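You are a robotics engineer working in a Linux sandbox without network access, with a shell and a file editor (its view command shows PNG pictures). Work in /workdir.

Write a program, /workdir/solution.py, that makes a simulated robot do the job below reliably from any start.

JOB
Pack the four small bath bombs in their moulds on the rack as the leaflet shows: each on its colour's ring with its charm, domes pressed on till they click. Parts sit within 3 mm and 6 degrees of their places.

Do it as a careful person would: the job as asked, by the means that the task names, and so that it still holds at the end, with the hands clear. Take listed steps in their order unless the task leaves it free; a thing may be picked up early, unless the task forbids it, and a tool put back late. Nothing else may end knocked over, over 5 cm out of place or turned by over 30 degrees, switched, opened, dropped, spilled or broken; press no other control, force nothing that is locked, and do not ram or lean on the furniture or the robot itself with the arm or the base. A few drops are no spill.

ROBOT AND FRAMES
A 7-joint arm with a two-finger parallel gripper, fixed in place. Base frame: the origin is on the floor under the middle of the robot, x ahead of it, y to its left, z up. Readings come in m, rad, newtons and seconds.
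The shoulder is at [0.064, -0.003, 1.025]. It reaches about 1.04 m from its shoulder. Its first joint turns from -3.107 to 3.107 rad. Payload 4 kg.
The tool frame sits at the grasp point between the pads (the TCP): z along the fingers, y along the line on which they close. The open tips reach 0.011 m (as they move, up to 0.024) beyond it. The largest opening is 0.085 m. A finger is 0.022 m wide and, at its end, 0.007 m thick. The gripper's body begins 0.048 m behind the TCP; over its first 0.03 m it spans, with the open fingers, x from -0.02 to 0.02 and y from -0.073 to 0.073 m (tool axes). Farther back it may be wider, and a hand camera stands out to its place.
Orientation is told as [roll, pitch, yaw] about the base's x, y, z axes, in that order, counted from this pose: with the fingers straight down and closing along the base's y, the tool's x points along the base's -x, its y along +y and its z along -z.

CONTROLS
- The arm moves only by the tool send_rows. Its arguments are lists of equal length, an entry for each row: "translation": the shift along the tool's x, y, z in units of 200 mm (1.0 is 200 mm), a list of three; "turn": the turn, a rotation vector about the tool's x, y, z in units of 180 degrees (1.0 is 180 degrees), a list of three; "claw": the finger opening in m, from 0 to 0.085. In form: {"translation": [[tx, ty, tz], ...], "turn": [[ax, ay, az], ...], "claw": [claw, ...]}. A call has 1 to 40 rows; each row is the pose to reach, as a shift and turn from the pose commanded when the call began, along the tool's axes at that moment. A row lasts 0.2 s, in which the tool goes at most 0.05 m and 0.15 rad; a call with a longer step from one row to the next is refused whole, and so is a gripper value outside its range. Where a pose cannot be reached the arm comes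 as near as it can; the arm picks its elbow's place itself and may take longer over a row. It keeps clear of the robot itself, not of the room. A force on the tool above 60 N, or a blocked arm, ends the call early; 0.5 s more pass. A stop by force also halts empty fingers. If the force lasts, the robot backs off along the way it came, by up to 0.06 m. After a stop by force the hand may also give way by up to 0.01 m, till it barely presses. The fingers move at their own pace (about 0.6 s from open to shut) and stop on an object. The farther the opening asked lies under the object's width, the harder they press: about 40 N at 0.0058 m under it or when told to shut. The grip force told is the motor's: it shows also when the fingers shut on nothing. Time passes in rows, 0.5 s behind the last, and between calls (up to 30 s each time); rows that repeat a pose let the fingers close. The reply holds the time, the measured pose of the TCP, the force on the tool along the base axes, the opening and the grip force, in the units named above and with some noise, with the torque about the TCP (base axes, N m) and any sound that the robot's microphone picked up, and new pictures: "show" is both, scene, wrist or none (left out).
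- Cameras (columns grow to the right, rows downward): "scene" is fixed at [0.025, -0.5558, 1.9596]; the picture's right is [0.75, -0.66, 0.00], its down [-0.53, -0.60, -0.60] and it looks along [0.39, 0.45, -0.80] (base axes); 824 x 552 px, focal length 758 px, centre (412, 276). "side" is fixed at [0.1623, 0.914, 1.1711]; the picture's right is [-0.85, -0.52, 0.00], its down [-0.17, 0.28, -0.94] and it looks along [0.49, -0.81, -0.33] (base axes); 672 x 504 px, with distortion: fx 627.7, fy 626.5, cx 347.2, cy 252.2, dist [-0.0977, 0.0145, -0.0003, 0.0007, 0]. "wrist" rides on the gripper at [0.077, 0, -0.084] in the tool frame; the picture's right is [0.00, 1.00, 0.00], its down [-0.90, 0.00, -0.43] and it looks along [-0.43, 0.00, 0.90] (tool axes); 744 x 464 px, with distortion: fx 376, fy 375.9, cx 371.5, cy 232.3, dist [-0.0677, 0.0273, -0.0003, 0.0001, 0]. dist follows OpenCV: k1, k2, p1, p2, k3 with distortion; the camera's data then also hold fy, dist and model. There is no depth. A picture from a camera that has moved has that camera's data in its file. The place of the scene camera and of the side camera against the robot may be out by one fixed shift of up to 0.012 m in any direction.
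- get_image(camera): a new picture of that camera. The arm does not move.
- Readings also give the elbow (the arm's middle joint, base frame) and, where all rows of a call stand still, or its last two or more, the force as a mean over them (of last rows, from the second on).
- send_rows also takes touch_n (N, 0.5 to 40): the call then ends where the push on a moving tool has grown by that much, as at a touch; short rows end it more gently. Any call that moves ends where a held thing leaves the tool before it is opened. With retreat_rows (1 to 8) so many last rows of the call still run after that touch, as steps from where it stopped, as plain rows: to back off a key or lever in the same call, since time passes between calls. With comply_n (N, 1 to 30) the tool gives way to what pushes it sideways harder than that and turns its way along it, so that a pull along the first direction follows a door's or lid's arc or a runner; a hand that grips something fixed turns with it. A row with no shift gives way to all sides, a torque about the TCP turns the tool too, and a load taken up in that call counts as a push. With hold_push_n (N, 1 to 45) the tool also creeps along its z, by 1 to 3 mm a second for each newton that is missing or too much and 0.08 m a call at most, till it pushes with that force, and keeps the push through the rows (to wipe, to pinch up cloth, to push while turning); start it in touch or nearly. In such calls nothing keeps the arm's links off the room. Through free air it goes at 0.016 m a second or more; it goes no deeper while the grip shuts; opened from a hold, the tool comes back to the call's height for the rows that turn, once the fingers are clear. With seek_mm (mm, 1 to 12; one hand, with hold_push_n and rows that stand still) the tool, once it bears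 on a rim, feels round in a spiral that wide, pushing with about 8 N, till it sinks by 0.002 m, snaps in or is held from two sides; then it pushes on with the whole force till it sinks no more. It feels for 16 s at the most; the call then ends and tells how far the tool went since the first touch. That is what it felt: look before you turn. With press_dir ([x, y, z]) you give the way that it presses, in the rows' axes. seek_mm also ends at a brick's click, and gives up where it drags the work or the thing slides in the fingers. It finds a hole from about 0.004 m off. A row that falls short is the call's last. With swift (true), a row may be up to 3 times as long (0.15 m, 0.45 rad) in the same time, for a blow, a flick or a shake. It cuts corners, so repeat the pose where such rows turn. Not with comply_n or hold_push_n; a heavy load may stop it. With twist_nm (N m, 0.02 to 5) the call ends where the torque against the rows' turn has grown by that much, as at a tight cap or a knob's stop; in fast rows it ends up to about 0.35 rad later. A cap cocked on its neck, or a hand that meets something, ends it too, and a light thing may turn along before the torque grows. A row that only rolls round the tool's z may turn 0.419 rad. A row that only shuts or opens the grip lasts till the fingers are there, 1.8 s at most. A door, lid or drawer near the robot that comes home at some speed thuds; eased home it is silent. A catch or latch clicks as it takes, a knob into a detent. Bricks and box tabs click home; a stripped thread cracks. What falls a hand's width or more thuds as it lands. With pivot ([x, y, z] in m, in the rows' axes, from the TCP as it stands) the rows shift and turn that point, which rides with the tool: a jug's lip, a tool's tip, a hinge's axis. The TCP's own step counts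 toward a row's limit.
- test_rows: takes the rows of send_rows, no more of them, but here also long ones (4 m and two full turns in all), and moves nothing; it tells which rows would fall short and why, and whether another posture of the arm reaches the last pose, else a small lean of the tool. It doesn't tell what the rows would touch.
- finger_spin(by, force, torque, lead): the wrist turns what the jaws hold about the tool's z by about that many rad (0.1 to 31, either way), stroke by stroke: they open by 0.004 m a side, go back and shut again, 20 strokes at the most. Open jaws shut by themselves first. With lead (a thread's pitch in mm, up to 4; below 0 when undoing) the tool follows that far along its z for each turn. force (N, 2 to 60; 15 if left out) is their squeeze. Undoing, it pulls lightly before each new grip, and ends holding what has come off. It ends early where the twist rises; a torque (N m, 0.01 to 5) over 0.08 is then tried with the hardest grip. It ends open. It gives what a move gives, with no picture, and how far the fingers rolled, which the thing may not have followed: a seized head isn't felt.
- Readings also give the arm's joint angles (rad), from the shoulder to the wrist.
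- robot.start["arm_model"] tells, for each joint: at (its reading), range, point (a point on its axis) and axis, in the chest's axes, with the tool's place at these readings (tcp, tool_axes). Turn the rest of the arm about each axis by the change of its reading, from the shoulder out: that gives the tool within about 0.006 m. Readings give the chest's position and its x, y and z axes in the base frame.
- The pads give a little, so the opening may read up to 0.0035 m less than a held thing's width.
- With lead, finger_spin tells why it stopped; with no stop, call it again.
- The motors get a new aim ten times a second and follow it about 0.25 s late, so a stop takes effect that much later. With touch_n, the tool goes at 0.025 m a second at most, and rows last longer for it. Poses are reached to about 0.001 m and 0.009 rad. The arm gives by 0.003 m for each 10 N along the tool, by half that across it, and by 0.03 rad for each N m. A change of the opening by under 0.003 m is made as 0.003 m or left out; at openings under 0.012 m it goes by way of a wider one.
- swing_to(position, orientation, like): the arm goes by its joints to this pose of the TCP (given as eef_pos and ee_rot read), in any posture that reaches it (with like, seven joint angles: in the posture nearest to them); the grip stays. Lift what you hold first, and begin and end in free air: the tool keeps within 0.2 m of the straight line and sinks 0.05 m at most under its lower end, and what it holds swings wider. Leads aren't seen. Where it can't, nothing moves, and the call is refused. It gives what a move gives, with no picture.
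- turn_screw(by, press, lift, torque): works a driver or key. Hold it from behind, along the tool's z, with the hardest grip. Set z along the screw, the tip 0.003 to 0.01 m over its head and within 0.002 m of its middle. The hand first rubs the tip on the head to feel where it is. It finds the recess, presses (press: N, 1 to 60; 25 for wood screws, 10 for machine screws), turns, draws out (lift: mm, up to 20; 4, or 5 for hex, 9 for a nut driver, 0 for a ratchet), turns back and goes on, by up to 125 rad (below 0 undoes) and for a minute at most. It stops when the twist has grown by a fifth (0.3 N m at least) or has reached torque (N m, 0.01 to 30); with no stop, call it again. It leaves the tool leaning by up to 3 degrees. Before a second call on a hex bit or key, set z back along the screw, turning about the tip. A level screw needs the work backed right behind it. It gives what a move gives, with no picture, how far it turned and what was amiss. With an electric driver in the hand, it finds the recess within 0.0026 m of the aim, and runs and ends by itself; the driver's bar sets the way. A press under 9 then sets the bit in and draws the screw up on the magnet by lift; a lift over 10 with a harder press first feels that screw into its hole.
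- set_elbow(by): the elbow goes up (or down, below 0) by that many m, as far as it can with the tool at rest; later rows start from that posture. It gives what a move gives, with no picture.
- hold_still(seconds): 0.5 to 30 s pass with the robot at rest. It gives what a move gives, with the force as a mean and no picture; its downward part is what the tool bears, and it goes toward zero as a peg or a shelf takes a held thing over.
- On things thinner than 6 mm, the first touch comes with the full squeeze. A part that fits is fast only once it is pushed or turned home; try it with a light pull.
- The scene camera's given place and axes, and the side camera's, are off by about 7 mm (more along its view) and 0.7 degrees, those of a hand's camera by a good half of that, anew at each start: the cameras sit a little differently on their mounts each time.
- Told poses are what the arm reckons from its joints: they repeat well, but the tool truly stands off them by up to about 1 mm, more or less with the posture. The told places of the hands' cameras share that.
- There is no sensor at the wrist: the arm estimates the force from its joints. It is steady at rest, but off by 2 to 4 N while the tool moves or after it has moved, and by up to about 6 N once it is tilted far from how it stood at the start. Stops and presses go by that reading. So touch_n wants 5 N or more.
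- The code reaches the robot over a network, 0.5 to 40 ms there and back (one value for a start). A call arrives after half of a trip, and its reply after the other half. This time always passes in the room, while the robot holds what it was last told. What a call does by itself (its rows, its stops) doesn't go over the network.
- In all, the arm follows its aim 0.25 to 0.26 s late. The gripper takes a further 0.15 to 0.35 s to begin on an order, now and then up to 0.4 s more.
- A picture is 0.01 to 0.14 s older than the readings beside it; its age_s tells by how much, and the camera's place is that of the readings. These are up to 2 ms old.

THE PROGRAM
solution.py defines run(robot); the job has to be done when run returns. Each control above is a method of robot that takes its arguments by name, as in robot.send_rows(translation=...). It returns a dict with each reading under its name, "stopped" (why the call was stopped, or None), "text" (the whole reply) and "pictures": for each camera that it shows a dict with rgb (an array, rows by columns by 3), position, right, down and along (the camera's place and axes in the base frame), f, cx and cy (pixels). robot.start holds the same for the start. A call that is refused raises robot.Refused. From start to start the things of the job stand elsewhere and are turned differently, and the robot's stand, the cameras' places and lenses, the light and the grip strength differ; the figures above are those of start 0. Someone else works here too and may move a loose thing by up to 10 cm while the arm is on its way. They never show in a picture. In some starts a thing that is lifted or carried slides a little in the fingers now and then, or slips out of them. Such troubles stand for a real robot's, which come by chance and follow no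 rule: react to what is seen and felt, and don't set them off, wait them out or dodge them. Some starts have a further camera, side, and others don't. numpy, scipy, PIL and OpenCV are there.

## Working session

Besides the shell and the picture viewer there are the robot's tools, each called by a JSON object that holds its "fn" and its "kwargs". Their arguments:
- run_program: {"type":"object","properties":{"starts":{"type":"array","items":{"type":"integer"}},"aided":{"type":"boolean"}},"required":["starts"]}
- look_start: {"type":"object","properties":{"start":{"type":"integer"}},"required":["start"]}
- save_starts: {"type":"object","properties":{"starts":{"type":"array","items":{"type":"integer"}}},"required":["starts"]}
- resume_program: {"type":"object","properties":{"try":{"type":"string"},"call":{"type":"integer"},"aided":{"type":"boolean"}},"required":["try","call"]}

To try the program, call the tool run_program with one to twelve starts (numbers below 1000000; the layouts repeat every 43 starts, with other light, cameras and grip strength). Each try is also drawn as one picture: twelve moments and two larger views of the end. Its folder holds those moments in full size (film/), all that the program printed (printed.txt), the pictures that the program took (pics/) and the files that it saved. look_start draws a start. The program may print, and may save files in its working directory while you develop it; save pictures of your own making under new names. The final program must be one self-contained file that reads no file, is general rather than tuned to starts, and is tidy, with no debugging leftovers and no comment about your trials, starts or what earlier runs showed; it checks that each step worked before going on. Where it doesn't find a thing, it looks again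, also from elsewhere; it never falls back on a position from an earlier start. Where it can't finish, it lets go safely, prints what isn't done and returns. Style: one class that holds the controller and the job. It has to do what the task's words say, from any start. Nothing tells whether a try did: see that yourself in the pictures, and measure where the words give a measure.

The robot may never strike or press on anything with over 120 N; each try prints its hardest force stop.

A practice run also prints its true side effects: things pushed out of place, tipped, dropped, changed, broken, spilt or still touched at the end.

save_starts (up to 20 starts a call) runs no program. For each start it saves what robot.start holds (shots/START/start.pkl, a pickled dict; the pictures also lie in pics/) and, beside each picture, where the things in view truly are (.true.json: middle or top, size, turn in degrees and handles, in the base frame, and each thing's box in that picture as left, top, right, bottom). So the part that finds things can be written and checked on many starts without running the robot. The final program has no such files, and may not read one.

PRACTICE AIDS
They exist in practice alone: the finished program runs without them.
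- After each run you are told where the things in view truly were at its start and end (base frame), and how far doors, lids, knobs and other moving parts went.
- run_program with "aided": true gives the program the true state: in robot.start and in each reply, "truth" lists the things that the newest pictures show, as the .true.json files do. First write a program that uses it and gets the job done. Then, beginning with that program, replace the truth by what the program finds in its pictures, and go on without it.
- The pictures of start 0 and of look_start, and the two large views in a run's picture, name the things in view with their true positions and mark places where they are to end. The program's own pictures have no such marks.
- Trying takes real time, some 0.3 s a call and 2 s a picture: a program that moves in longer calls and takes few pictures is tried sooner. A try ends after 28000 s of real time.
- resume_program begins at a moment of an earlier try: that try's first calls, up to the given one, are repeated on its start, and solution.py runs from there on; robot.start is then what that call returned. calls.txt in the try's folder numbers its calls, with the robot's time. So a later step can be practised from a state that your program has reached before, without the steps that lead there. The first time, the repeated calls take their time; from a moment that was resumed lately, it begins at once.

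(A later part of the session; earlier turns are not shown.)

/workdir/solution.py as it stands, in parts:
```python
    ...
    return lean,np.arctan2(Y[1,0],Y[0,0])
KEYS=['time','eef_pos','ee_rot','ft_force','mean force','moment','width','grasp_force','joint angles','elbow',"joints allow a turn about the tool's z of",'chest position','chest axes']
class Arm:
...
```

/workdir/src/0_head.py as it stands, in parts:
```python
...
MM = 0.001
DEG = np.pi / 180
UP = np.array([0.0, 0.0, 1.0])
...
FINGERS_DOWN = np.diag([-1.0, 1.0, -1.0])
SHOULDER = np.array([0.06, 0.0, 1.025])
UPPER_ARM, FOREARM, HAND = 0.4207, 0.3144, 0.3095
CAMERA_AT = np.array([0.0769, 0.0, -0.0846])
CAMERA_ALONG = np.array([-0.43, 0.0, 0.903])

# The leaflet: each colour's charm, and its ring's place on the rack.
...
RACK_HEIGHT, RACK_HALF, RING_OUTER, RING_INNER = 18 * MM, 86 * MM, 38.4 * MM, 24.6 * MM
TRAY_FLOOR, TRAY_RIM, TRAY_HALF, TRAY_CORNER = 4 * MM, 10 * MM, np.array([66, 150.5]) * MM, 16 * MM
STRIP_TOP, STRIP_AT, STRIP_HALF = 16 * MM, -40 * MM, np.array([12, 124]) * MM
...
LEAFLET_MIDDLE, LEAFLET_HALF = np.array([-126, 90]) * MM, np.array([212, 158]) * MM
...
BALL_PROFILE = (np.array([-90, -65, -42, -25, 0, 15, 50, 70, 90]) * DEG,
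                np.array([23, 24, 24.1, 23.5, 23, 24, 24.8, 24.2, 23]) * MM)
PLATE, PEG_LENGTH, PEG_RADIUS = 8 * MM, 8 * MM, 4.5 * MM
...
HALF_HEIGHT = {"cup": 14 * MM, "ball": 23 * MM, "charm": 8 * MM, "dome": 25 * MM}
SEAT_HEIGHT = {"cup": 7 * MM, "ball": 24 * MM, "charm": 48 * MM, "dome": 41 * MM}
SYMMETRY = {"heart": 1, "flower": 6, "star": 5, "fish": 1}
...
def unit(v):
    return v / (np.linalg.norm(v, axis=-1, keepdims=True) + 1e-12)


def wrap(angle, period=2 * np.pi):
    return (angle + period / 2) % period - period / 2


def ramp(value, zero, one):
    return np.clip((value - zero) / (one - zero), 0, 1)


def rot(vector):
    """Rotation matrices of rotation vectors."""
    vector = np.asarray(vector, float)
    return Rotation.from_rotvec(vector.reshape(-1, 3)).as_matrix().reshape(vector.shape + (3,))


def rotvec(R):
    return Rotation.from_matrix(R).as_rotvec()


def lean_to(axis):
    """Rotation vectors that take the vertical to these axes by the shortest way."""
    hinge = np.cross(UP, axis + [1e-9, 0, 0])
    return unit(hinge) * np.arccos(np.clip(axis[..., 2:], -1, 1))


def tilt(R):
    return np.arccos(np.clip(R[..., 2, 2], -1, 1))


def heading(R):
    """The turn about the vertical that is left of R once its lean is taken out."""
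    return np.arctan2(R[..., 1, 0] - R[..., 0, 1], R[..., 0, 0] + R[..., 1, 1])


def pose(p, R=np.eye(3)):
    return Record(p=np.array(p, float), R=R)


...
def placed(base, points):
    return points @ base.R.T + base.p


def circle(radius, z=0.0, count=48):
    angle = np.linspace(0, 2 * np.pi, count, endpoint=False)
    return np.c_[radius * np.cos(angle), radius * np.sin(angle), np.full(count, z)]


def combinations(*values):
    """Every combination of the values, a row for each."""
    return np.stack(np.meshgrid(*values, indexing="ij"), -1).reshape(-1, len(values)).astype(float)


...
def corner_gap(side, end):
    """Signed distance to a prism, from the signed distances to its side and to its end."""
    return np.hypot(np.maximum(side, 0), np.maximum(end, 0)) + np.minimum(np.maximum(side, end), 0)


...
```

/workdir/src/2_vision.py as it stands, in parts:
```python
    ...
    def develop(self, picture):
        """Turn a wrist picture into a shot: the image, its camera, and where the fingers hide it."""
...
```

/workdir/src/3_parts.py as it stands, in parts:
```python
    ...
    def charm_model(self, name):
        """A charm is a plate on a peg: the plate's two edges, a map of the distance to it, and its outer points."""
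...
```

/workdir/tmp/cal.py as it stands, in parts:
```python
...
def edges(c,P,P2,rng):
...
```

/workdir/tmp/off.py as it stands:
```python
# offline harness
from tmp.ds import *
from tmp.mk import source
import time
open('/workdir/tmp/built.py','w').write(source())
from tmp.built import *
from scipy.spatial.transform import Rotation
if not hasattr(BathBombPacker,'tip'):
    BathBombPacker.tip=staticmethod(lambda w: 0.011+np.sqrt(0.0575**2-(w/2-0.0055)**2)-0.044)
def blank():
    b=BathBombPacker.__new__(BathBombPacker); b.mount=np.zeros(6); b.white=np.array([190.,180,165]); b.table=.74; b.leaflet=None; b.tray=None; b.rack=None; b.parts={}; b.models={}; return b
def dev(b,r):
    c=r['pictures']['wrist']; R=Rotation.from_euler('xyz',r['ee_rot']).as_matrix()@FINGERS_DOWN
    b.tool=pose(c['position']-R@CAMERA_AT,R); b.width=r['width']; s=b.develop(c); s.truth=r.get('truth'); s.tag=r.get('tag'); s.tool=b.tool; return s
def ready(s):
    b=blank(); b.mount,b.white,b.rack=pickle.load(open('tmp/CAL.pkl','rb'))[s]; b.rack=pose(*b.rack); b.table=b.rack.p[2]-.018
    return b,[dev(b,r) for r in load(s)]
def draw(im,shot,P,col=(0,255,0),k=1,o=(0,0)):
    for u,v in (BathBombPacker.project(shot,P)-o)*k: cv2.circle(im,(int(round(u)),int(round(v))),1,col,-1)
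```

```bash
cd /workdir
cat > src/1_motion.py <<'EOF'
    def __init__(self, robot):
        self.robot = robot
        self.mount = np.zeros(6)            # how the wrist camera sits off its told pose
        self.white = np.full(3, 190.0)      # what white looks like to it
        self.table = SHOULDER[2] - 0.28     # only aims the first look; measured on the rack
        self.rack = self.tray = self.leaflet = None
        self.parts, self.keep_outs, self.models, self.offsets = [], [], {}, []
        self.held, self.clicks, self.done = None, 0, set()
        self.absorb(robot.start)
        self.claw = min(self.width, OPEN)

    # ------------------------------------------------------------------ the arm

    def absorb(self, reply):
        """Take in a reply's readings. The tool's place is kept in step with the camera's."""
        R = Rotation.from_euler("xyz", reply["ee_rot"]).as_matrix() @ FINGERS_DOWN
        self.picture = (reply.get("pictures") or {}).get("wrist")
        if self.picture is not None:
            self.offsets.append(self.picture["position"] - (reply["eef_pos"] + R @ CAMERA_AT))
        self.tool = pose(reply["eef_pos"] + np.mean(self.offsets or [0 * UP], 0), R)
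        self.width, self.grip, self.force = reply["width"], reply["grasp_force"], np.array(reply["ft_force"])
        self.stopped = reply.get("stopped")
        heard = [line for line in reply.get("text", "").splitlines() if line.startswith("heard")]
        self.clicks += any("snap" in line or "click" in line for line in heard)

    @staticmethod
    def tip(width):
        """How far the fingertips reach beyond the TCP at this opening."""
        return np.sqrt(0.0575 ** 2 - (width / 2 - 0.0055) ** 2) - 0.033

    @staticmethod
    def posture(p, R):
        """The elbow-up joint angles for tool poses, and how far the wrist is from the shoulder."""
        x, y, z = np.moveaxis(p - HAND * R[..., 2] - SHOULDER, -1, 0)
        reach, q1 = np.sqrt(x * x + y * y + z * z), np.arctan2(y, x)
        q4 = np.arccos(np.clip((reach ** 2 - UPPER_ARM ** 2 - FOREARM ** 2) / (2 * UPPER_ARM * FOREARM), -1, 1))
        q2 = np.arctan2(np.hypot(x, y), z) - np.arctan2(FOREARM * np.sin(q4), UPPER_ARM + FOREARM * np.cos(q4))
        out = np.stack([np.cos(q1), np.sin(q1), 0 * q1], -1)
        across = np.cross(UP, out)
        forearm = out * np.sin(q2 + q4)[..., None] + UP * np.cos(q2 + q4)[..., None]
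        in_tool = (forearm[..., None] * R).sum(-2)
        q5 = -np.arctan2((across * R[..., 2]).sum(-1), (np.cross(across, forearm) * R[..., 2]).sum(-1))
        q6, q7 = np.arccos(np.clip(in_tool[..., 2], -1, 1)), np.arctan2(in_tool[..., 1], in_tool[..., 0])
        return np.stack([q1, q2, 0 * q1, q4, q5, q6, q7], -1), reach

    def slack(self, p, R):
        """How far tool poses are from the arm's limits: 0 at a limit, 1 and more where it moves freely."""
        q, reach = self.posture(p, R)
        return np.min([(0.732 - reach) / 0.035, (reach - 0.265) / 0.05, (1.9 - abs(q[..., 4])) / 0.6,
                       (2.06 - q[..., 5]) / 0.2, (q[..., 5] - 0.25) / 0.4, (3.05 - abs(q[..., 6])) / 0.4], 0)

    @staticmethod
    def line(start, goal, step, long_way=False):
        """Places and axes of the rows of a straight move; the turn about the vertical may go the long way round."""
        first, last = start.R @ FINGERS_DOWN, goal.R @ FINGERS_DOWN
        lean, relean = lean_to(first[:, 2]), lean_to(last[:, 2]) - lean_to(first[:, 2])
        turn = wrap(heading(last) - heading(first))
        turn -= long_way * np.copysign(2 * np.pi, turn)
        count = int(max(np.linalg.norm(goal.p - start.p) / step, (abs(turn) + np.linalg.norm(relean)) / 0.14)) + 1
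        share = np.arange(1, count + 1)[:, None] / count
        return (start.p + (goal.p - start.p) * share,
                rot(lean + relean * share) @ rot(UP * (heading(first) + turn * share)) @ FINGERS_DOWN)

    def follow(self, places, turns, **options):
        """Send rows through these poses, with the options on the last call. False if the arm was stopped."""
        for k in range(0, len(places), 40):
            p, R = places[k:k + 40], turns[k:k + 40]
            self.absorb(self.robot.send_rows(
                translation=((p - self.tool.p) @ self.tool.R / 0.2).tolist(),
                turn=(rotvec(self.tool.R.T @ R) / np.pi).tolist(), claw=[float(self.claw)] * len(p),
                **(options if k + 40 >= len(places) else {})))
            if self.stopped:
                return False
        return True

    def move(self, goal, step=0.02, **options):
        return self.follow(*self.line(self.tool, goal, step), **options)

    def rise(self, height):
        return self.move(pose(self.tool.p + UP * height, self.tool.R))

    def set_claw(self, opening):
        self.claw = np.clip(opening, 0, OPEN)
        self.follow(np.tile(self.tool.p, (3, 1)), np.tile(self.tool.R, (3, 1, 1)))

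    def route(self, goal, opening):
        """The rows of the lowest way to a pose that keeps clear of things and within the arm's limits."""
        start, obstacles, best = self.tool, self.obstacles(), None
        for lift, back, long_way in sorted(combinations([0, 0.02, 0.045, 0.08, 0.13, 0.2], [0, 0.06, 0.13], [0, 1]).tolist(),
                                           key=lambda way: way[0] + way[1]):
            z = max(start.p[2], goal.p[2]) + lift
            corners = [pose([end.p[0] - shift, end.p[1], z], end.R)
                       for end, shift in ((start, 0), (start, back), (goal, back), (goal, 0))]
            legs = [self.line(a, b, 0.035, long_way and k == 2)
                    for k, (a, b) in enumerate(zip([start] + corners, corners + [goal]))]
            places, turns = (np.concatenate(rows) for rows in zip(*legs))
            if abs(np.diff(self.posture(places, turns)[0][:, 6])).max() > 2:
                continue
            level = slice(len(legs[0][0]) - 1, -len(legs[4][0]))
            gap = self.hand_gap(places[level], turns[level], opening, obstacles, 0.01).min()
            if self.held is not None:
                load = places[level, None] + self.held.points @ np.swapaxes(turns[level], 1, 2)
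                gap = min(gap, self.gap(load, obstacles).min())
            fault = max(0.01 - gap, 0) / 0.01 + 3 * max(-self.slack(places, turns).min(), 0)
            if best is None or fault < best[0] - 0.05:
                best = fault, places, turns
            if fault == 0:
                break
        return best[1:] if best else self.line(start, goal, 0.035)

    def travel(self, goal, opening=None, **options):
        """Go to a pose in free air. False if the arm was stopped or did not get there."""
        self.claw = self.claw if opening is None else min(opening, OPEN)
        for _ in range(2):
            if not self.follow(*self.route(goal, max(self.claw, self.width)), **options):
                return False
            if np.linalg.norm(self.tool.p - goal.p) < 0.005 and np.linalg.norm(rotvec(self.tool.R.T @ goal.R)) < 0.05:
                return True
            self.go_home()
        return False

    def go_home(self):
        """Rise clear of everything and take up the elbow-up posture over the table."""
        home = pose([0.5, 0.0, SHOULDER[2] + 0.075], rot(UP * -25 * DEG) @ rot([0, 15 * DEG, 0]) @ FINGERS_DOWN)
        self.rise(np.clip(home.p[2] - self.tool.p[2], 0, 0.08))
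        self.move(pose([min(self.tool.p[0], home.p[0]), self.tool.p[1], home.p[2]], self.tool.R), 0.035)
        self.absorb(self.robot.swing_to(
            position=home.p.tolist(), orientation=Rotation.from_matrix(home.R @ FINGERS_DOWN).as_euler("xyz").tolist(),
            like=self.posture(home.p, home.R)[0].tolist()))

    # ------------------------------------------------------------------ keeping clear

    def block(self, at, half, height, corner=0.0, rounded=0.0):
        """An obstacle that stands on the table: a box, its upright edges or all its edges rounded."""
        return Record(p=np.append(at.p[:2], self.table), R=at.R, corner=corner, rounded=rounded,
                      half=np.append(np.subtract(half, corner + rounded) * np.ones(2), height - rounded))

    def obstacles(self, without=None):
        found = [self.block(pose(SHOULDER), 5.0, 0.0)]
        if self.rack:
            found.append(self.block(self.rack, RACK_HALF, RACK_HEIGHT))
        if self.tray:
            found.append(self.block(self.tray, TRAY_HALF, TRAY_FLOOR))
            found.append(self.block(pose(placed(self.tray, np.array([STRIP_AT, 0, 0])), self.tray.R), STRIP_HALF, STRIP_TOP))
            for side in circle(1.0, count=4).round():
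                wall = pose(placed(self.tray, side * np.append(TRAY_HALF - 2.5 * MM, 0)), self.tray.R)
                found.append(self.block(wall, np.where(side[:2], 3 * MM, TRAY_HALF), TRAY_RIM + 0.5 * MM))
        if self.leaflet:
            found.append(Record(p=placed(self.leaflet, np.append(LEAFLET_MIDDLE, -0.15)), R=self.leaflet.R,
                                half=np.append(LEAFLET_HALF, 0.15), corner=0.0, rounded=3 * MM))
        for part in self.parts:
            if part is not without and (self.held is None or part is not self.held.part):
                kind = self.kind(part.name)
                radius = RADIUS[kind]
                top = part.p[2] - self.table + (HALF_HEIGHT[kind] if tilt(part.R) < 0.2 else max(radius, HALF_HEIGHT[kind]))
                rounded = {"ball": 0.7 * radius, "dome": radius}.get(kind, 0.0) * (tilt(part.R) < 0.2)
                found.append(self.block(pose(part.p), radius, top, radius - rounded, rounded))
        return found

    @staticmethod
    def gap(points, obstacles, radii=0.0):
        """Signed distances of points, or of balls round them, from the nearest obstacle."""
        least = np.full(points.shape[:-1], 1.0)
        for thing in obstacles:
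            beyond = abs((points - thing.p) @ thing.R) - thing.half
            side = corner_gap(beyond[..., 0], beyond[..., 1]) - thing.corner
            least = np.minimum(least, corner_gap(side, beyond[..., 2]) - thing.rounded)
        return least - radii

    def hand_gap(self, places, turns, opening, obstacles, allowance=0.0):
        """How clear the hand is of the obstacles at each pose; the arm's bulk is let off by the allowance."""
        opening = np.broadcast_to(opening, len(places))[:, None]
        fingers = np.stack(np.broadcast_arrays(
            FINGER[:, 0], FINGER[:, 1] + np.sign(FINGER[:, 1]) * opening / 2, FINGER[:, 2] + self.tip(opening)), -1)
        points = np.concatenate([fingers, np.broadcast_to(BULK[:, :3], (len(places), len(BULK), 3))], 1)
        return self.gap(places[:, None] + points @ np.swapaxes(turns, 1, 2), obstacles,
                        np.append(FINGER[:, 3], BULK[:, 3] - allowance / 2)).min(1)

EOF
python - <<'EOF'
h=open('src/0_head.py').read()
h=h.replace('''CAMERA_ALONG = np.array([-0.43, 0.0, 0.903])
''','''CAMERA_AXES = np.array([[0.0, -0.903, -0.43], [1.0, 0.0, 0.0], [0.0, -0.43, 0.903]])
OPEN = 0.085
TOUCH = 7.0

# The hand as balls (x, y, z, radius) in the tool frame. A finger's y counts from its pad, its z from its tip.
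FINGER = np.array([(x, side * y, z, radius) for side in (-1, 1) for x, y, z, radius in
                   [(x, y, 0, 0) for x in (-11, -5.5, 0, 5.5, 11) for y in (0.01, 3.5, 7)]
                   + [(x, y, z, 0) for x in (-11, 11) for y in (0.01, 7) for z in (-6, -13, -22)]
                   + [(0, 10, -34, 13), (0, 17, -52, 17)]]) * MM
BULK = np.array([(0, y, -66, 26) for y in (-53, -20, 20, 53)] + [(0, 0, -100, 47), (85, 0, -97, 30)]
                + [(55, y, -160, 32) for y in (-25, 25)] + [(-45, 0, -120, 28)]
                + [(0, 0, z, 55) for z in (-150, -200, -255, -310)]) * MM
''')
h=h.replace('''SEAT_HEIGHT =''','''RADIUS = {"cup": 28.5 * MM, "ball": 23 * MM, "charm": 13 * MM, "dome": 29 * MM}
GRIP_BAND = {"cup": (-3 * MM, 7 * MM), "ball": (-7 * MM, 7 * MM), "charm": (0, PLATE), "dome": (-20 * MM, -4 * MM)}
SEAT_HEIGHT =''')
open('src/0_head.py','w').write(h)
EOF
cat > src/4_plan.py <<'EOF'
    # ------------------------------------------------------------------ planning views and grasps

    def look(self, target, distance, others=(), extent=(0.035, 0.035), without=None):
        """Take a shot of a place: from above, or from another side than the other shots."""
        ways = np.vstack([UP] + [circle(np.sin(slant), np.cos(slant), 12) for slant in np.array([15, 30, 45]) * DEG])
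        yaw, pitch, outward = combinations(np.arange(0, 360, 15), [25, 12, 0], [0, 12, 25]).T * DEG
        hinge = unit(np.cross(target - SHOULDER, UP))
        turns = rot(outward[:, None] * hinge) @ rot(yaw[:, None] * UP) @ rot(pitch[:, None] * [0, 1, 0]) @ FINGERS_DOWN
        way, turn = combinations(range(len(ways)), range(len(turns))).astype(int).T
        ways, turns = ways[way], turns[turn]
        eyes = target + distance * ways
        places = eyes - turns @ CAMERA_AT
        local = (target + circle(1.0, count=8) * [*extent, 0] - eyes[:, None]) @ turns @ CAMERA_AXES
        x, y = np.moveaxis(local[..., :2] / np.maximum(local[..., 2:], 1e-3), -1, 0)
        outside = np.max([abs(x) - 0.85, -0.55 - y, y - 0.2, 0 * x], 0)
        shade = np.linalg.norm((places - 0.11 * turns[:, :, 2] - target)[:, :2], axis=1)
        slack = self.slack(places, turns)
        cost = (30 * outside.mean(1) + (x * x + y * y).mean(1) + 1.5 * np.exp(-(shade / 0.08) ** 2)
                + (np.arccos(ways[:, 2]) / (50 * DEG if others else 25 * DEG)) ** 2 + 2 * ramp(slack, 1, 0.4)
                + 0.3 * abs(self.posture(places, turns)[0][:, 6] - self.posture(self.tool.p, self.tool.R)[0][6])
                + 0.5 * tilt(turns @ FINGERS_DOWN) ** 2)
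        for shot in others:
            cost += 5 * np.exp(-(np.linalg.norm(ways - unit(shot.eye.p - target), axis=1) / 0.55) ** 2)
        best = np.argsort(np.where(slack > 0.4, cost, cost + 100))[:500]
        obstacles = self.obstacles(without)
        sight = target + ways[best, None] * np.arange(0.035, 0.12, 0.015)[:, None]
        cost = (cost[best] + 100 * (slack[best] <= 0.4) + 3 * ramp(self.gap(sight, obstacles).min(1), 0.012, -0.005)
                + 200 * ramp(self.hand_gap(places[best], turns[best], self.claw, self.obstacles()), 0.015, -0.05)
                + 50 * ramp(self.hand_gap(places[best], turns[best], self.claw, self.keep_outs), 0.0, -0.05))
        k = best[cost.argmin()]
        self.travel(pose(places[k], turns[k]), show="wrist")
        return self.snap()

    def snap(self):
        """A shot from where the hand is, with the picture that came with the last move if there is one."""
        if self.picture is None:
            self.picture = self.robot.get_image(camera="wrist")["pictures"]["wrist"]
        return self.develop(self.picture)

    def contacts(self, name, closing):
        """For each closing direction across a part: the outermost contacts (along, across), two on each side."""
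        kind = self.kind(name)
        if kind != "charm":
            return np.tile(RADIUS[kind] * np.array([(1, 0), (1, 0), (-1, 0), (-1, 0)]), (len(closing), 1, 1))
        outline = self.charm_model(name).edges[0]
        along, across = closing @ outline.T, np.cross(UP, closing) @ outline.T
        found = []
        for side in (1, -1):
            extreme = side * (side * along).max(1)
            touching = np.where(abs(along - extreme[:, None]) < 0.25 * MM, across, np.nan)
            found += [np.c_[extreme, np.nanmin(touching, 1)], np.c_[extreme, np.nanmax(touching, 1)]]
        return np.stack(found, 1)

    def grasps(self, part):
        """The ways to take a part where it lies: tool poses in the part's frame, with widths and costs."""
        charm = self.kind(part.name) == "charm"
        low, high = GRIP_BAND[self.kind(part.name)]
        spin, pitch = combinations(np.arange(0, 360, 5 if charm else 10), np.arange(-180, 180, 7.5)).T * DEG
        closing = np.c_[np.cos(spin), np.sin(spin), 0 * spin]
        across = np.cross(UP, closing)
        approach = -np.cos(pitch)[:, None] * UP + np.sin(pitch)[:, None] * across
        turns = np.stack([np.cross(closing, approach), closing, approach], -1)
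        contacts = self.contacts(part.name, closing)
        width = contacts[:, 0, 0] - contacts[:, 2, 0]
        skew = np.maximum(contacts[:, 0, 1] - contacts[:, 3, 1], contacts[:, 2, 1] - contacts[:, 1, 1]).clip(0) / width
        points = contacts[..., :1] * closing[:, None] + contacts[..., 1:] * across[:, None] + UP * (low + high) / 2
        usable = ((approach @ part.R[2] < -np.cos(56 * DEG)) & (abs(closing @ part.R[2]) < 0.45) & (skew < 0.25)
                  & (self.slack(part.p, part.R @ turns) > 0.2))
        k, depth, shift, spare = combinations(np.flatnonzero(usable), np.array([1.3, 0.8, 0.5, 0.15, -0.15]) * (high - low) / 2,
                                              np.array([-8, -4, 0, 4, 8] if charm else [-6, 0, 6]) * MM, [14 * MM, 7 * MM]).T
        k = k.astype(int)
        turns, width, points = turns[k], width[k], points[k]
        tips = points.mean(1) + turns[:, :, 2] * depth[:, None] + turns[:, :, 0] * shift[:, None]
        band = np.linspace(low - high, high - low, 16)[:, None] / 2 * UP
        on_pad = (points[:, :, None] + band - tips[:, None, None]) @ turns[:, None]
        cover = ((abs(on_pad[..., 0]) < 10 * MM) & (on_pad[..., 2] < 0)).mean(2).min(1) * (high - low)
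        cost = ((skew[k] / 0.12) ** 2 + (np.maximum(8 * MM - cover, 0) / (2.5 * MM)) ** 2 + (shift / (8 * MM)) ** 2
                + (spare < 10 * MM) + 0.5 * (tilt(turns @ FINGERS_DOWN) / (45 * DEG)) ** 2)
        keep = cover > 2.9 * MM
        places = tips - turns[:, :, 2] * self.tip(width)[:, None]
        return Record(p=places[keep], R=turns[keep], width=width[keep], spare=spare[keep], cost=cost[keep])

    def pose_cost(self, places, turns):
        slack = self.slack(places, turns)
        slant = tilt(turns @ FINGERS_DOWN)
        return np.where((slack > 0.45) & (slant < 58 * DEG), (slant / (25 * DEG)) ** 2 + 2 * ramp(slack, 1, 0.45), np.inf)

    def room_cost(self, places, turns, width, spare, without):
        """The cost of how near the hand comes to things, with the fingers on a part and open round it."""
        near = [thing for thing in self.obstacles(without) if self.gap(places[::20], [thing]).min() < 0.13]
        gap = np.minimum(self.hand_gap(places, turns, width, near), self.hand_gap(places, turns, width + spare, near))
        return (np.where(gap > 0.3 * MM, 4 * ramp(gap, 3 * MM, 0) ** 2 + 0.5 * ramp(gap, 8 * MM, 0), np.inf)
                + 20 * ramp(self.hand_gap(places, turns, width + spare, self.keep_outs), 0, -0.03))

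    def surface_points(self, name):
        """Points that span a part, in its own frame."""
        kind = self.kind(name)
        if kind == "charm":
            return self.charm_model(name).corners
        return np.vstack([circle(radius * MM, z * MM, 12) for radius, z in OUTER_CIRCLES[kind]])

    def seat_targets(self, part, seat):
        """Poses on the seat; a charm may also go in turned wrongly, to be taken again from above."""
        period = 360 / SYMMETRY.get(part.name, 24)
        yaws = np.union1d(np.arange(0, 360, period), np.arange(0, 360, 15))
        lifts = [0, 3 * MM, 5 * MM] if part.name in SYMMETRY else [0]
        return [Record(p=seat.p, R=seat.R @ rot(UP * yaw * DEG), lift=lift, seated=True,
                       cost=lift / (2 * MM) + (0 if yaw % period == 0 else 8 + 100 * self.on_seat(part, seat)))
                for yaw in yaws for lift in lifts]

    def rest_targets(self, part):
        """Poses on a free spot, more upright than the part is now or turned about, to take it anew from there."""
        spots = [np.append(part.p[:2], self.table + TRAY_FLOOR)]
        if self.tray:
            spots += list(placed(self.tray, combinations([0.017], np.arange(-0.1, 0.11, 0.025), [TRAY_FLOOR - TRAY_RIM])))
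        rim = circle(RADIUS[self.kind(part.name)], 10 * MM, 12)
        room = np.minimum(self.gap(np.array(spots)[:, None] + rim, self.obstacles(part)).min(1), 5 * MM)
        room += 0.1 * np.minimum(self.gap(np.array(spots) + UP * 0.05, self.obstacles(part)), 0.04)
        spot = spots[np.argmax(room - 0.005 * np.linalg.norm(spots - part.p, axis=1))]
        lean, targets = lean_to(part.R[:, 2]), []
        for left in np.unique(np.clip(np.append(tilt(part.R) / DEG - np.array([0, 45, 75, 90, 105]), 0), 0, 180)) * DEG:
            R = rot(unit(lean) * (left - tilt(part.R))) @ part.R
            p = spot - UP * (self.surface_points(part.name) @ R[2]).min()
            targets += [Record(p=p, R=rot(UP * yaw * DEG) @ R, lift=lift, seated=False,
                               cost=15 + left / (5 * DEG) + lift / (2 * MM))
                        for yaw in range(0, 360, 20) for lift in (0, 3 * MM, 6 * MM)]
        return targets

    def plan(self, part, seat):
        """The cheapest grasp and target for a part: on its seat if the hand can do that, else on a free spot."""
        grasps = self.grasps(part)
        places, turns = placed(part, grasps.p), part.R @ grasps.R
        cost = grasps.cost + self.pose_cost(places, turns)
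        cost += 0.1 * abs(self.posture(places, turns)[0][:, 6] - self.posture(self.tool.p, self.tool.R)[0][6])
        order = np.argsort(cost)[:min(6000, np.isfinite(cost).sum())]
        for k in np.array_split(order, len(order) // 1000 + 1) if len(order) else []:
            cost[k] += self.room_cost(places[k], turns[k], grasps.width[k], grasps.spare[k], part)
        order = order[np.isfinite(cost[order])]
        if not len(order):
            return None
        best = None
        for targets in (self.seat_targets(part, seat), self.rest_targets(part)):
            if best is None or best.cost > min(target.cost for target in targets):
                option = self.best_target(part, grasps, order, cost, targets)
                best = option if option and (best is None or option.cost < best.cost) else best
        return best

    def best_target(self, part, grasps, usable, cost, targets):
        """Pair grasps with targets; the pairs are checked for room from the cheapest on."""
        totals = np.array([cost[usable] + target.cost + self.pose_cost(
            placed(target, grasps.p[usable]) + UP * target.lift, target.R @ grasps.R[usable]) for target in targets])
        order = np.argsort(totals, axis=None)[:min(30000, np.isfinite(totals).sum())]
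        target_p, target_R = np.array([t.p + UP * t.lift for t in targets]), np.array([t.R for t in targets])
        best = None
        for start in range(0, len(order), 600):
            t, g = np.unravel_index(order[start:start + 600], totals.shape)
            if best and totals[t[0], g[0]] > best.cost - 0.3:
                break
            k = usable[g]
            places = target_p[t] + (target_R[t] @ grasps.p[k, :, None])[..., 0]
            total = totals[t, g] + self.room_cost(places, target_R[t] @ grasps.R[k], grasps.width[k], RELEASE, part)
            j = total.argmin()
            if total[j] < (best.cost if best else np.inf):
                best = Record(grasp=pose(grasps.p[k[j]], grasps.R[k[j]]), width=grasps.width[k[j]],
                              spare=grasps.spare[k[j]], target=targets[t[j]], cost=total[j])
        return best

EOF
python - <<'EOF'
h=open('src/0_head.py').read()
h=h.replace('''OPEN = 0.085
TOUCH = 7.0
''','''OPEN, SQUEEZE, RELEASE = 85 * MM, 5.5 * MM, 9 * MM
TOUCH_N, PRESS_N = 7.0, 42.0
''')
h=h.replace('''GRIP_BAND =''','''OUTER_CIRCLES = {"cup": ((17, -14), (28.5, -3), (28.5, 7), (25.3, 14)),
                 "ball": ((8, -23), (18, -16), (23, -7), (23, 7), (18, 17), (8, 23)),
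                 "dome": ((29, -25), (29, -4), (25, 10.5), (14.5, 21), (0, 25))}
GRIP_BAND =''')
open('src/0_head.py','w').write(h)
EOF
```

```text
(no output)
```

```bash
cd /workdir; ls; ls src tmp; wc -l src/*; cat src/0_head.py
```

```text
base.py
pics
runs
shots
solution.py
src
start0
tmp
src:
0_head.py
1_motion.py
2_vision.py
3_parts.py
4_plan.py

tmp:
CAL.pkl
X.pkl
a.png
b.png
built.py
cal.py
col.py
ds.py
g1.py
kin.py
m1.png
mk.py
off.py
summ.py
t1.py
t10.py
t2.py
t3.py
t4.py
t5.py
t6.py
t7.py
t8.py
t9.py
v.py
x38.pkl
z.png
  156 src/0_head.py
  178 src/1_motion.py
  224 src/2_vision.py
  262 src/3_parts.py
  167 src/4_plan.py
  987 total
"""Packs the four small bath bombs: cups, balls, charms, then domes pressed till they click.

Everything is found with the wrist camera. Lengths are in metres, in the base frame. A pose is a
record with a place p and axes R; a part's z axis points up when it sits as the leaflet shows.
"""
from types import SimpleNamespace as Record

import cv2
import numpy as np
from scipy.ndimage import map_coordinates
from scipy.spatial.transform import Rotation

MM = 0.001
DEG = np.pi / 180
UP = np.array([0.0, 0.0, 1.0])

# The robot.
FINGERS_DOWN = np.diag([-1.0, 1.0, -1.0])
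SHOULDER = np.array([0.06, 0.0, 1.025])
UPPER_ARM, FOREARM, HAND = 0.4207, 0.3144, 0.3095
CAMERA_AT = np.array([0.0769, 0.0, -0.0846])
CAMERA_AXES = np.array([[0.0, -0.903, -0.43], [1.0, 0.0, 0.0], [0.0, -0.43, 0.903]])
OPEN, SQUEEZE, RELEASE = 85 * MM, 5.5 * MM, 9 * MM
TOUCH_N, PRESS_N = 7.0, 42.0

# The hand as balls (x, y, z, radius) in the tool frame. A finger's y counts from its pad, its z from its tip.
FINGER = np.array([(x, side * y, z, radius) for side in (-1, 1) for x, y, z, radius in
                   [(x, y, 0, 0) for x in (-11, -5.5, 0, 5.5, 11) for y in (0.01, 3.5, 7)]
                   + [(x, y, z, 0) for x in (-11, 11) for y in (0.01, 7) for z in (-6, -13, -22)]
                   + [(0, 10, -34, 13), (0, 17, -52, 17)]]) * MM
BULK = np.array([(0, y, -66, 26) for y in (-53, -20, 20, 53)] + [(0, 0, -100, 47), (85, 0, -97, 30)]
                + [(55, y, -160, 32) for y in (-25, 25)] + [(-45, 0, -120, 28)]
                + [(0, 0, z, 55) for z in (-150, -200, -255, -310)]) * MM

# The leaflet: each colour's charm, and its ring's place on the rack.
CHARMS = {"pink": "heart", "yellow": "flower", "green": "star", "blue": "fish"}
RINGS = {colour: 43 * MM * np.array([x, y, 0.0]) for colour, x, y in
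         (("pink", -1, 1), ("yellow", 1, 1), ("green", -1, -1), ("blue", 1, -1))}

# The things: sizes, and heights of the parts' middles over the rack's face when seated.
RACK_HEIGHT, RACK_HALF, RING_OUTER, RING_INNER = 18 * MM, 86 * MM, 38.4 * MM, 24.6 * MM
TRAY_FLOOR, TRAY_RIM, TRAY_HALF, TRAY_CORNER = 4 * MM, 10 * MM, np.array([66, 150.5]) * MM, 16 * MM
STRIP_TOP, STRIP_AT, STRIP_HALF = 16 * MM, -40 * MM, np.array([12, 124]) * MM
PANEL_HEIGHT, PANEL_SCALE, LEAFLET_LEAN = 60 * MM, 0.6, 30 * DEG
LEAFLET_MIDDLE, LEAFLET_HALF = np.array([-126, 90]) * MM, np.array([212, 158]) * MM
BALL_RADIUS, HOLE_RADIUS = 23 * MM, 6.25 * MM
BALL_PROFILE = (np.array([-90, -65, -42, -25, 0, 15, 50, 70, 90]) * DEG,
                np.array([23, 24, 24.1, 23.5, 23, 24, 24.8, 24.2, 23]) * MM)
PLATE, PEG_LENGTH, PEG_RADIUS = 8 * MM, 8 * MM, 4.5 * MM
RIMS = {"cup": (24.5 * MM, 13.4 * MM), "dome": (28 * MM, -23.3 * MM)}
HALF_HEIGHT = {"cup": 14 * MM, "ball": 23 * MM, "charm": 8 * MM, "dome": 25 * MM}
RADIUS = {"cup": 28.5 * MM, "ball": 23 * MM, "charm": 13 * MM, "dome": 29 * MM}
OUTER_CIRCLES = {"cup": ((17, -14), (28.5, -3), (28.5, 7), (25.3, 14)),
                 "ball": ((8, -23), (18, -16), (23, -7), (23, 7), (18, 17), (8, 23)),
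                 "dome": ((29, -25), (29, -4), (25, 10.5), (14.5, 21), (0, 25))}
GRIP_BAND = {"cup": (-3 * MM, 7 * MM), "ball": (-7 * MM, 7 * MM), "charm": (0, PLATE), "dome": (-20 * MM, -4 * MM)}
SEAT_HEIGHT = {"cup": 7 * MM, "ball": 24 * MM, "charm": 48 * MM, "dome": 41 * MM}
SYMMETRY = {"heart": 1, "flower": 6, "star": 5, "fish": 1}

# Colours under white light: hue and its tolerance in degrees, least and most saturation.
COLOURS = {
    "pink ring": (-26, 14, 0.25, 0.70), "yellow ring": (51, 12, 0.45, 1.2),
    "green ring": (141, 20, 0.42, 1.2), "blue ring": (219, 12, 0.55, 1.2),
    "pink ball": (-20, 18, 0.17, 0.52), "yellow ball": (52, 15, 0.19, 0.60),
    "green ball": (143, 25, 0.15, 0.46), "blue ball": (211, 14, 0.22, 0.56),
    "heart": (-10, 9, 0.47, 1.2), "flower": (270, 25, 0.27, 1.2),
    "star": (27, 12, 0.45, 1.2), "fish": (185, 15, 0.24, 1.2),
}


def unit(v):
    return v / (np.linalg.norm(v, axis=-1, keepdims=True) + 1e-12)


def wrap(angle, period=2 * np.pi):
    return (angle + period / 2) % period - period / 2


def ramp(value, zero, one):
    return np.clip((value - zero) / (one - zero), 0, 1)


def rot(vector):
    """Rotation matrices of rotation vectors."""
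    vector = np.asarray(vector, float)
    return Rotation.from_rotvec(vector.reshape(-1, 3)).as_matrix().reshape(vector.shape + (3,))


def rotvec(R):
    return Rotation.from_matrix(R).as_rotvec()


def lean_to(axis):
    """Rotation vectors that take the vertical to these axes by the shortest way."""
    hinge = np.cross(UP, axis + [1e-9, 0, 0])
    return unit(hinge) * np.arccos(np.clip(axis[..., 2:], -1, 1))


def tilt(R):
    return np.arccos(np.clip(R[..., 2, 2], -1, 1))


def heading(R):
    """The turn about the vertical that is left of R once its lean is taken out."""
    return np.arctan2(R[..., 1, 0] - R[..., 0, 1], R[..., 0, 0] + R[..., 1, 1])


def pose(p, R=np.eye(3)):
    return Record(p=np.array(p, float), R=R)


def nudged(base, change):
    """A pose shifted by change[:3] and turned about its place by change[3:6]."""
    return pose(base.p + change[:3], rot(change[3:6]) @ base.R)


def placed(base, points):
    return points @ base.R.T + base.p


def circle(radius, z=0.0, count=48):
    angle = np.linspace(0, 2 * np.pi, count, endpoint=False)
    return np.c_[radius * np.cos(angle), radius * np.sin(angle), np.full(count, z)]


def combinations(*values):
    """Every combination of the values, a row for each."""
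    return np.stack(np.meshgrid(*values, indexing="ij"), -1).reshape(-1, len(values)).astype(float)


def sample(image, pixels):
    """Interpolated values of a picture at these pixels; zero outside it."""
    flat = pixels.reshape(-1, 2).astype(np.float32)
    rows = np.resize(flat, (len(flat) // 1000 + 1, min(len(flat), 1000), 2))
    values = cv2.remap(image, rows, None, cv2.INTER_LINEAR).reshape((-1,) + image.shape[2:])
    return values[:len(flat)].reshape(pixels.shape[:-1] + image.shape[2:])


def corner_gap(side, end):
    """Signed distance to a prism, from the signed distances to its side and to its end."""
    return np.hypot(np.maximum(side, 0), np.maximum(end, 0)) + np.minimum(np.maximum(side, end), 0)


def solve(residual, x, spread, steps=3):
    """Robust least squares. Residuals come in units of their noise; x is drawn to 0 with this spread."""
    for _ in range(steps):
        r = residual(x)
        slope = np.stack([(residual(x + d) - r) / 1e-5 for d in np.eye(len(x)) * 1e-5])
        weighted = slope / (1 + r * r)
        x = x - np.linalg.solve(weighted @ slope.T + np.diag(spread ** -2.0), weighted @ r + x / spread ** 2)
    return x


class BathBombPacker:
    """The controller and the job."""
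```

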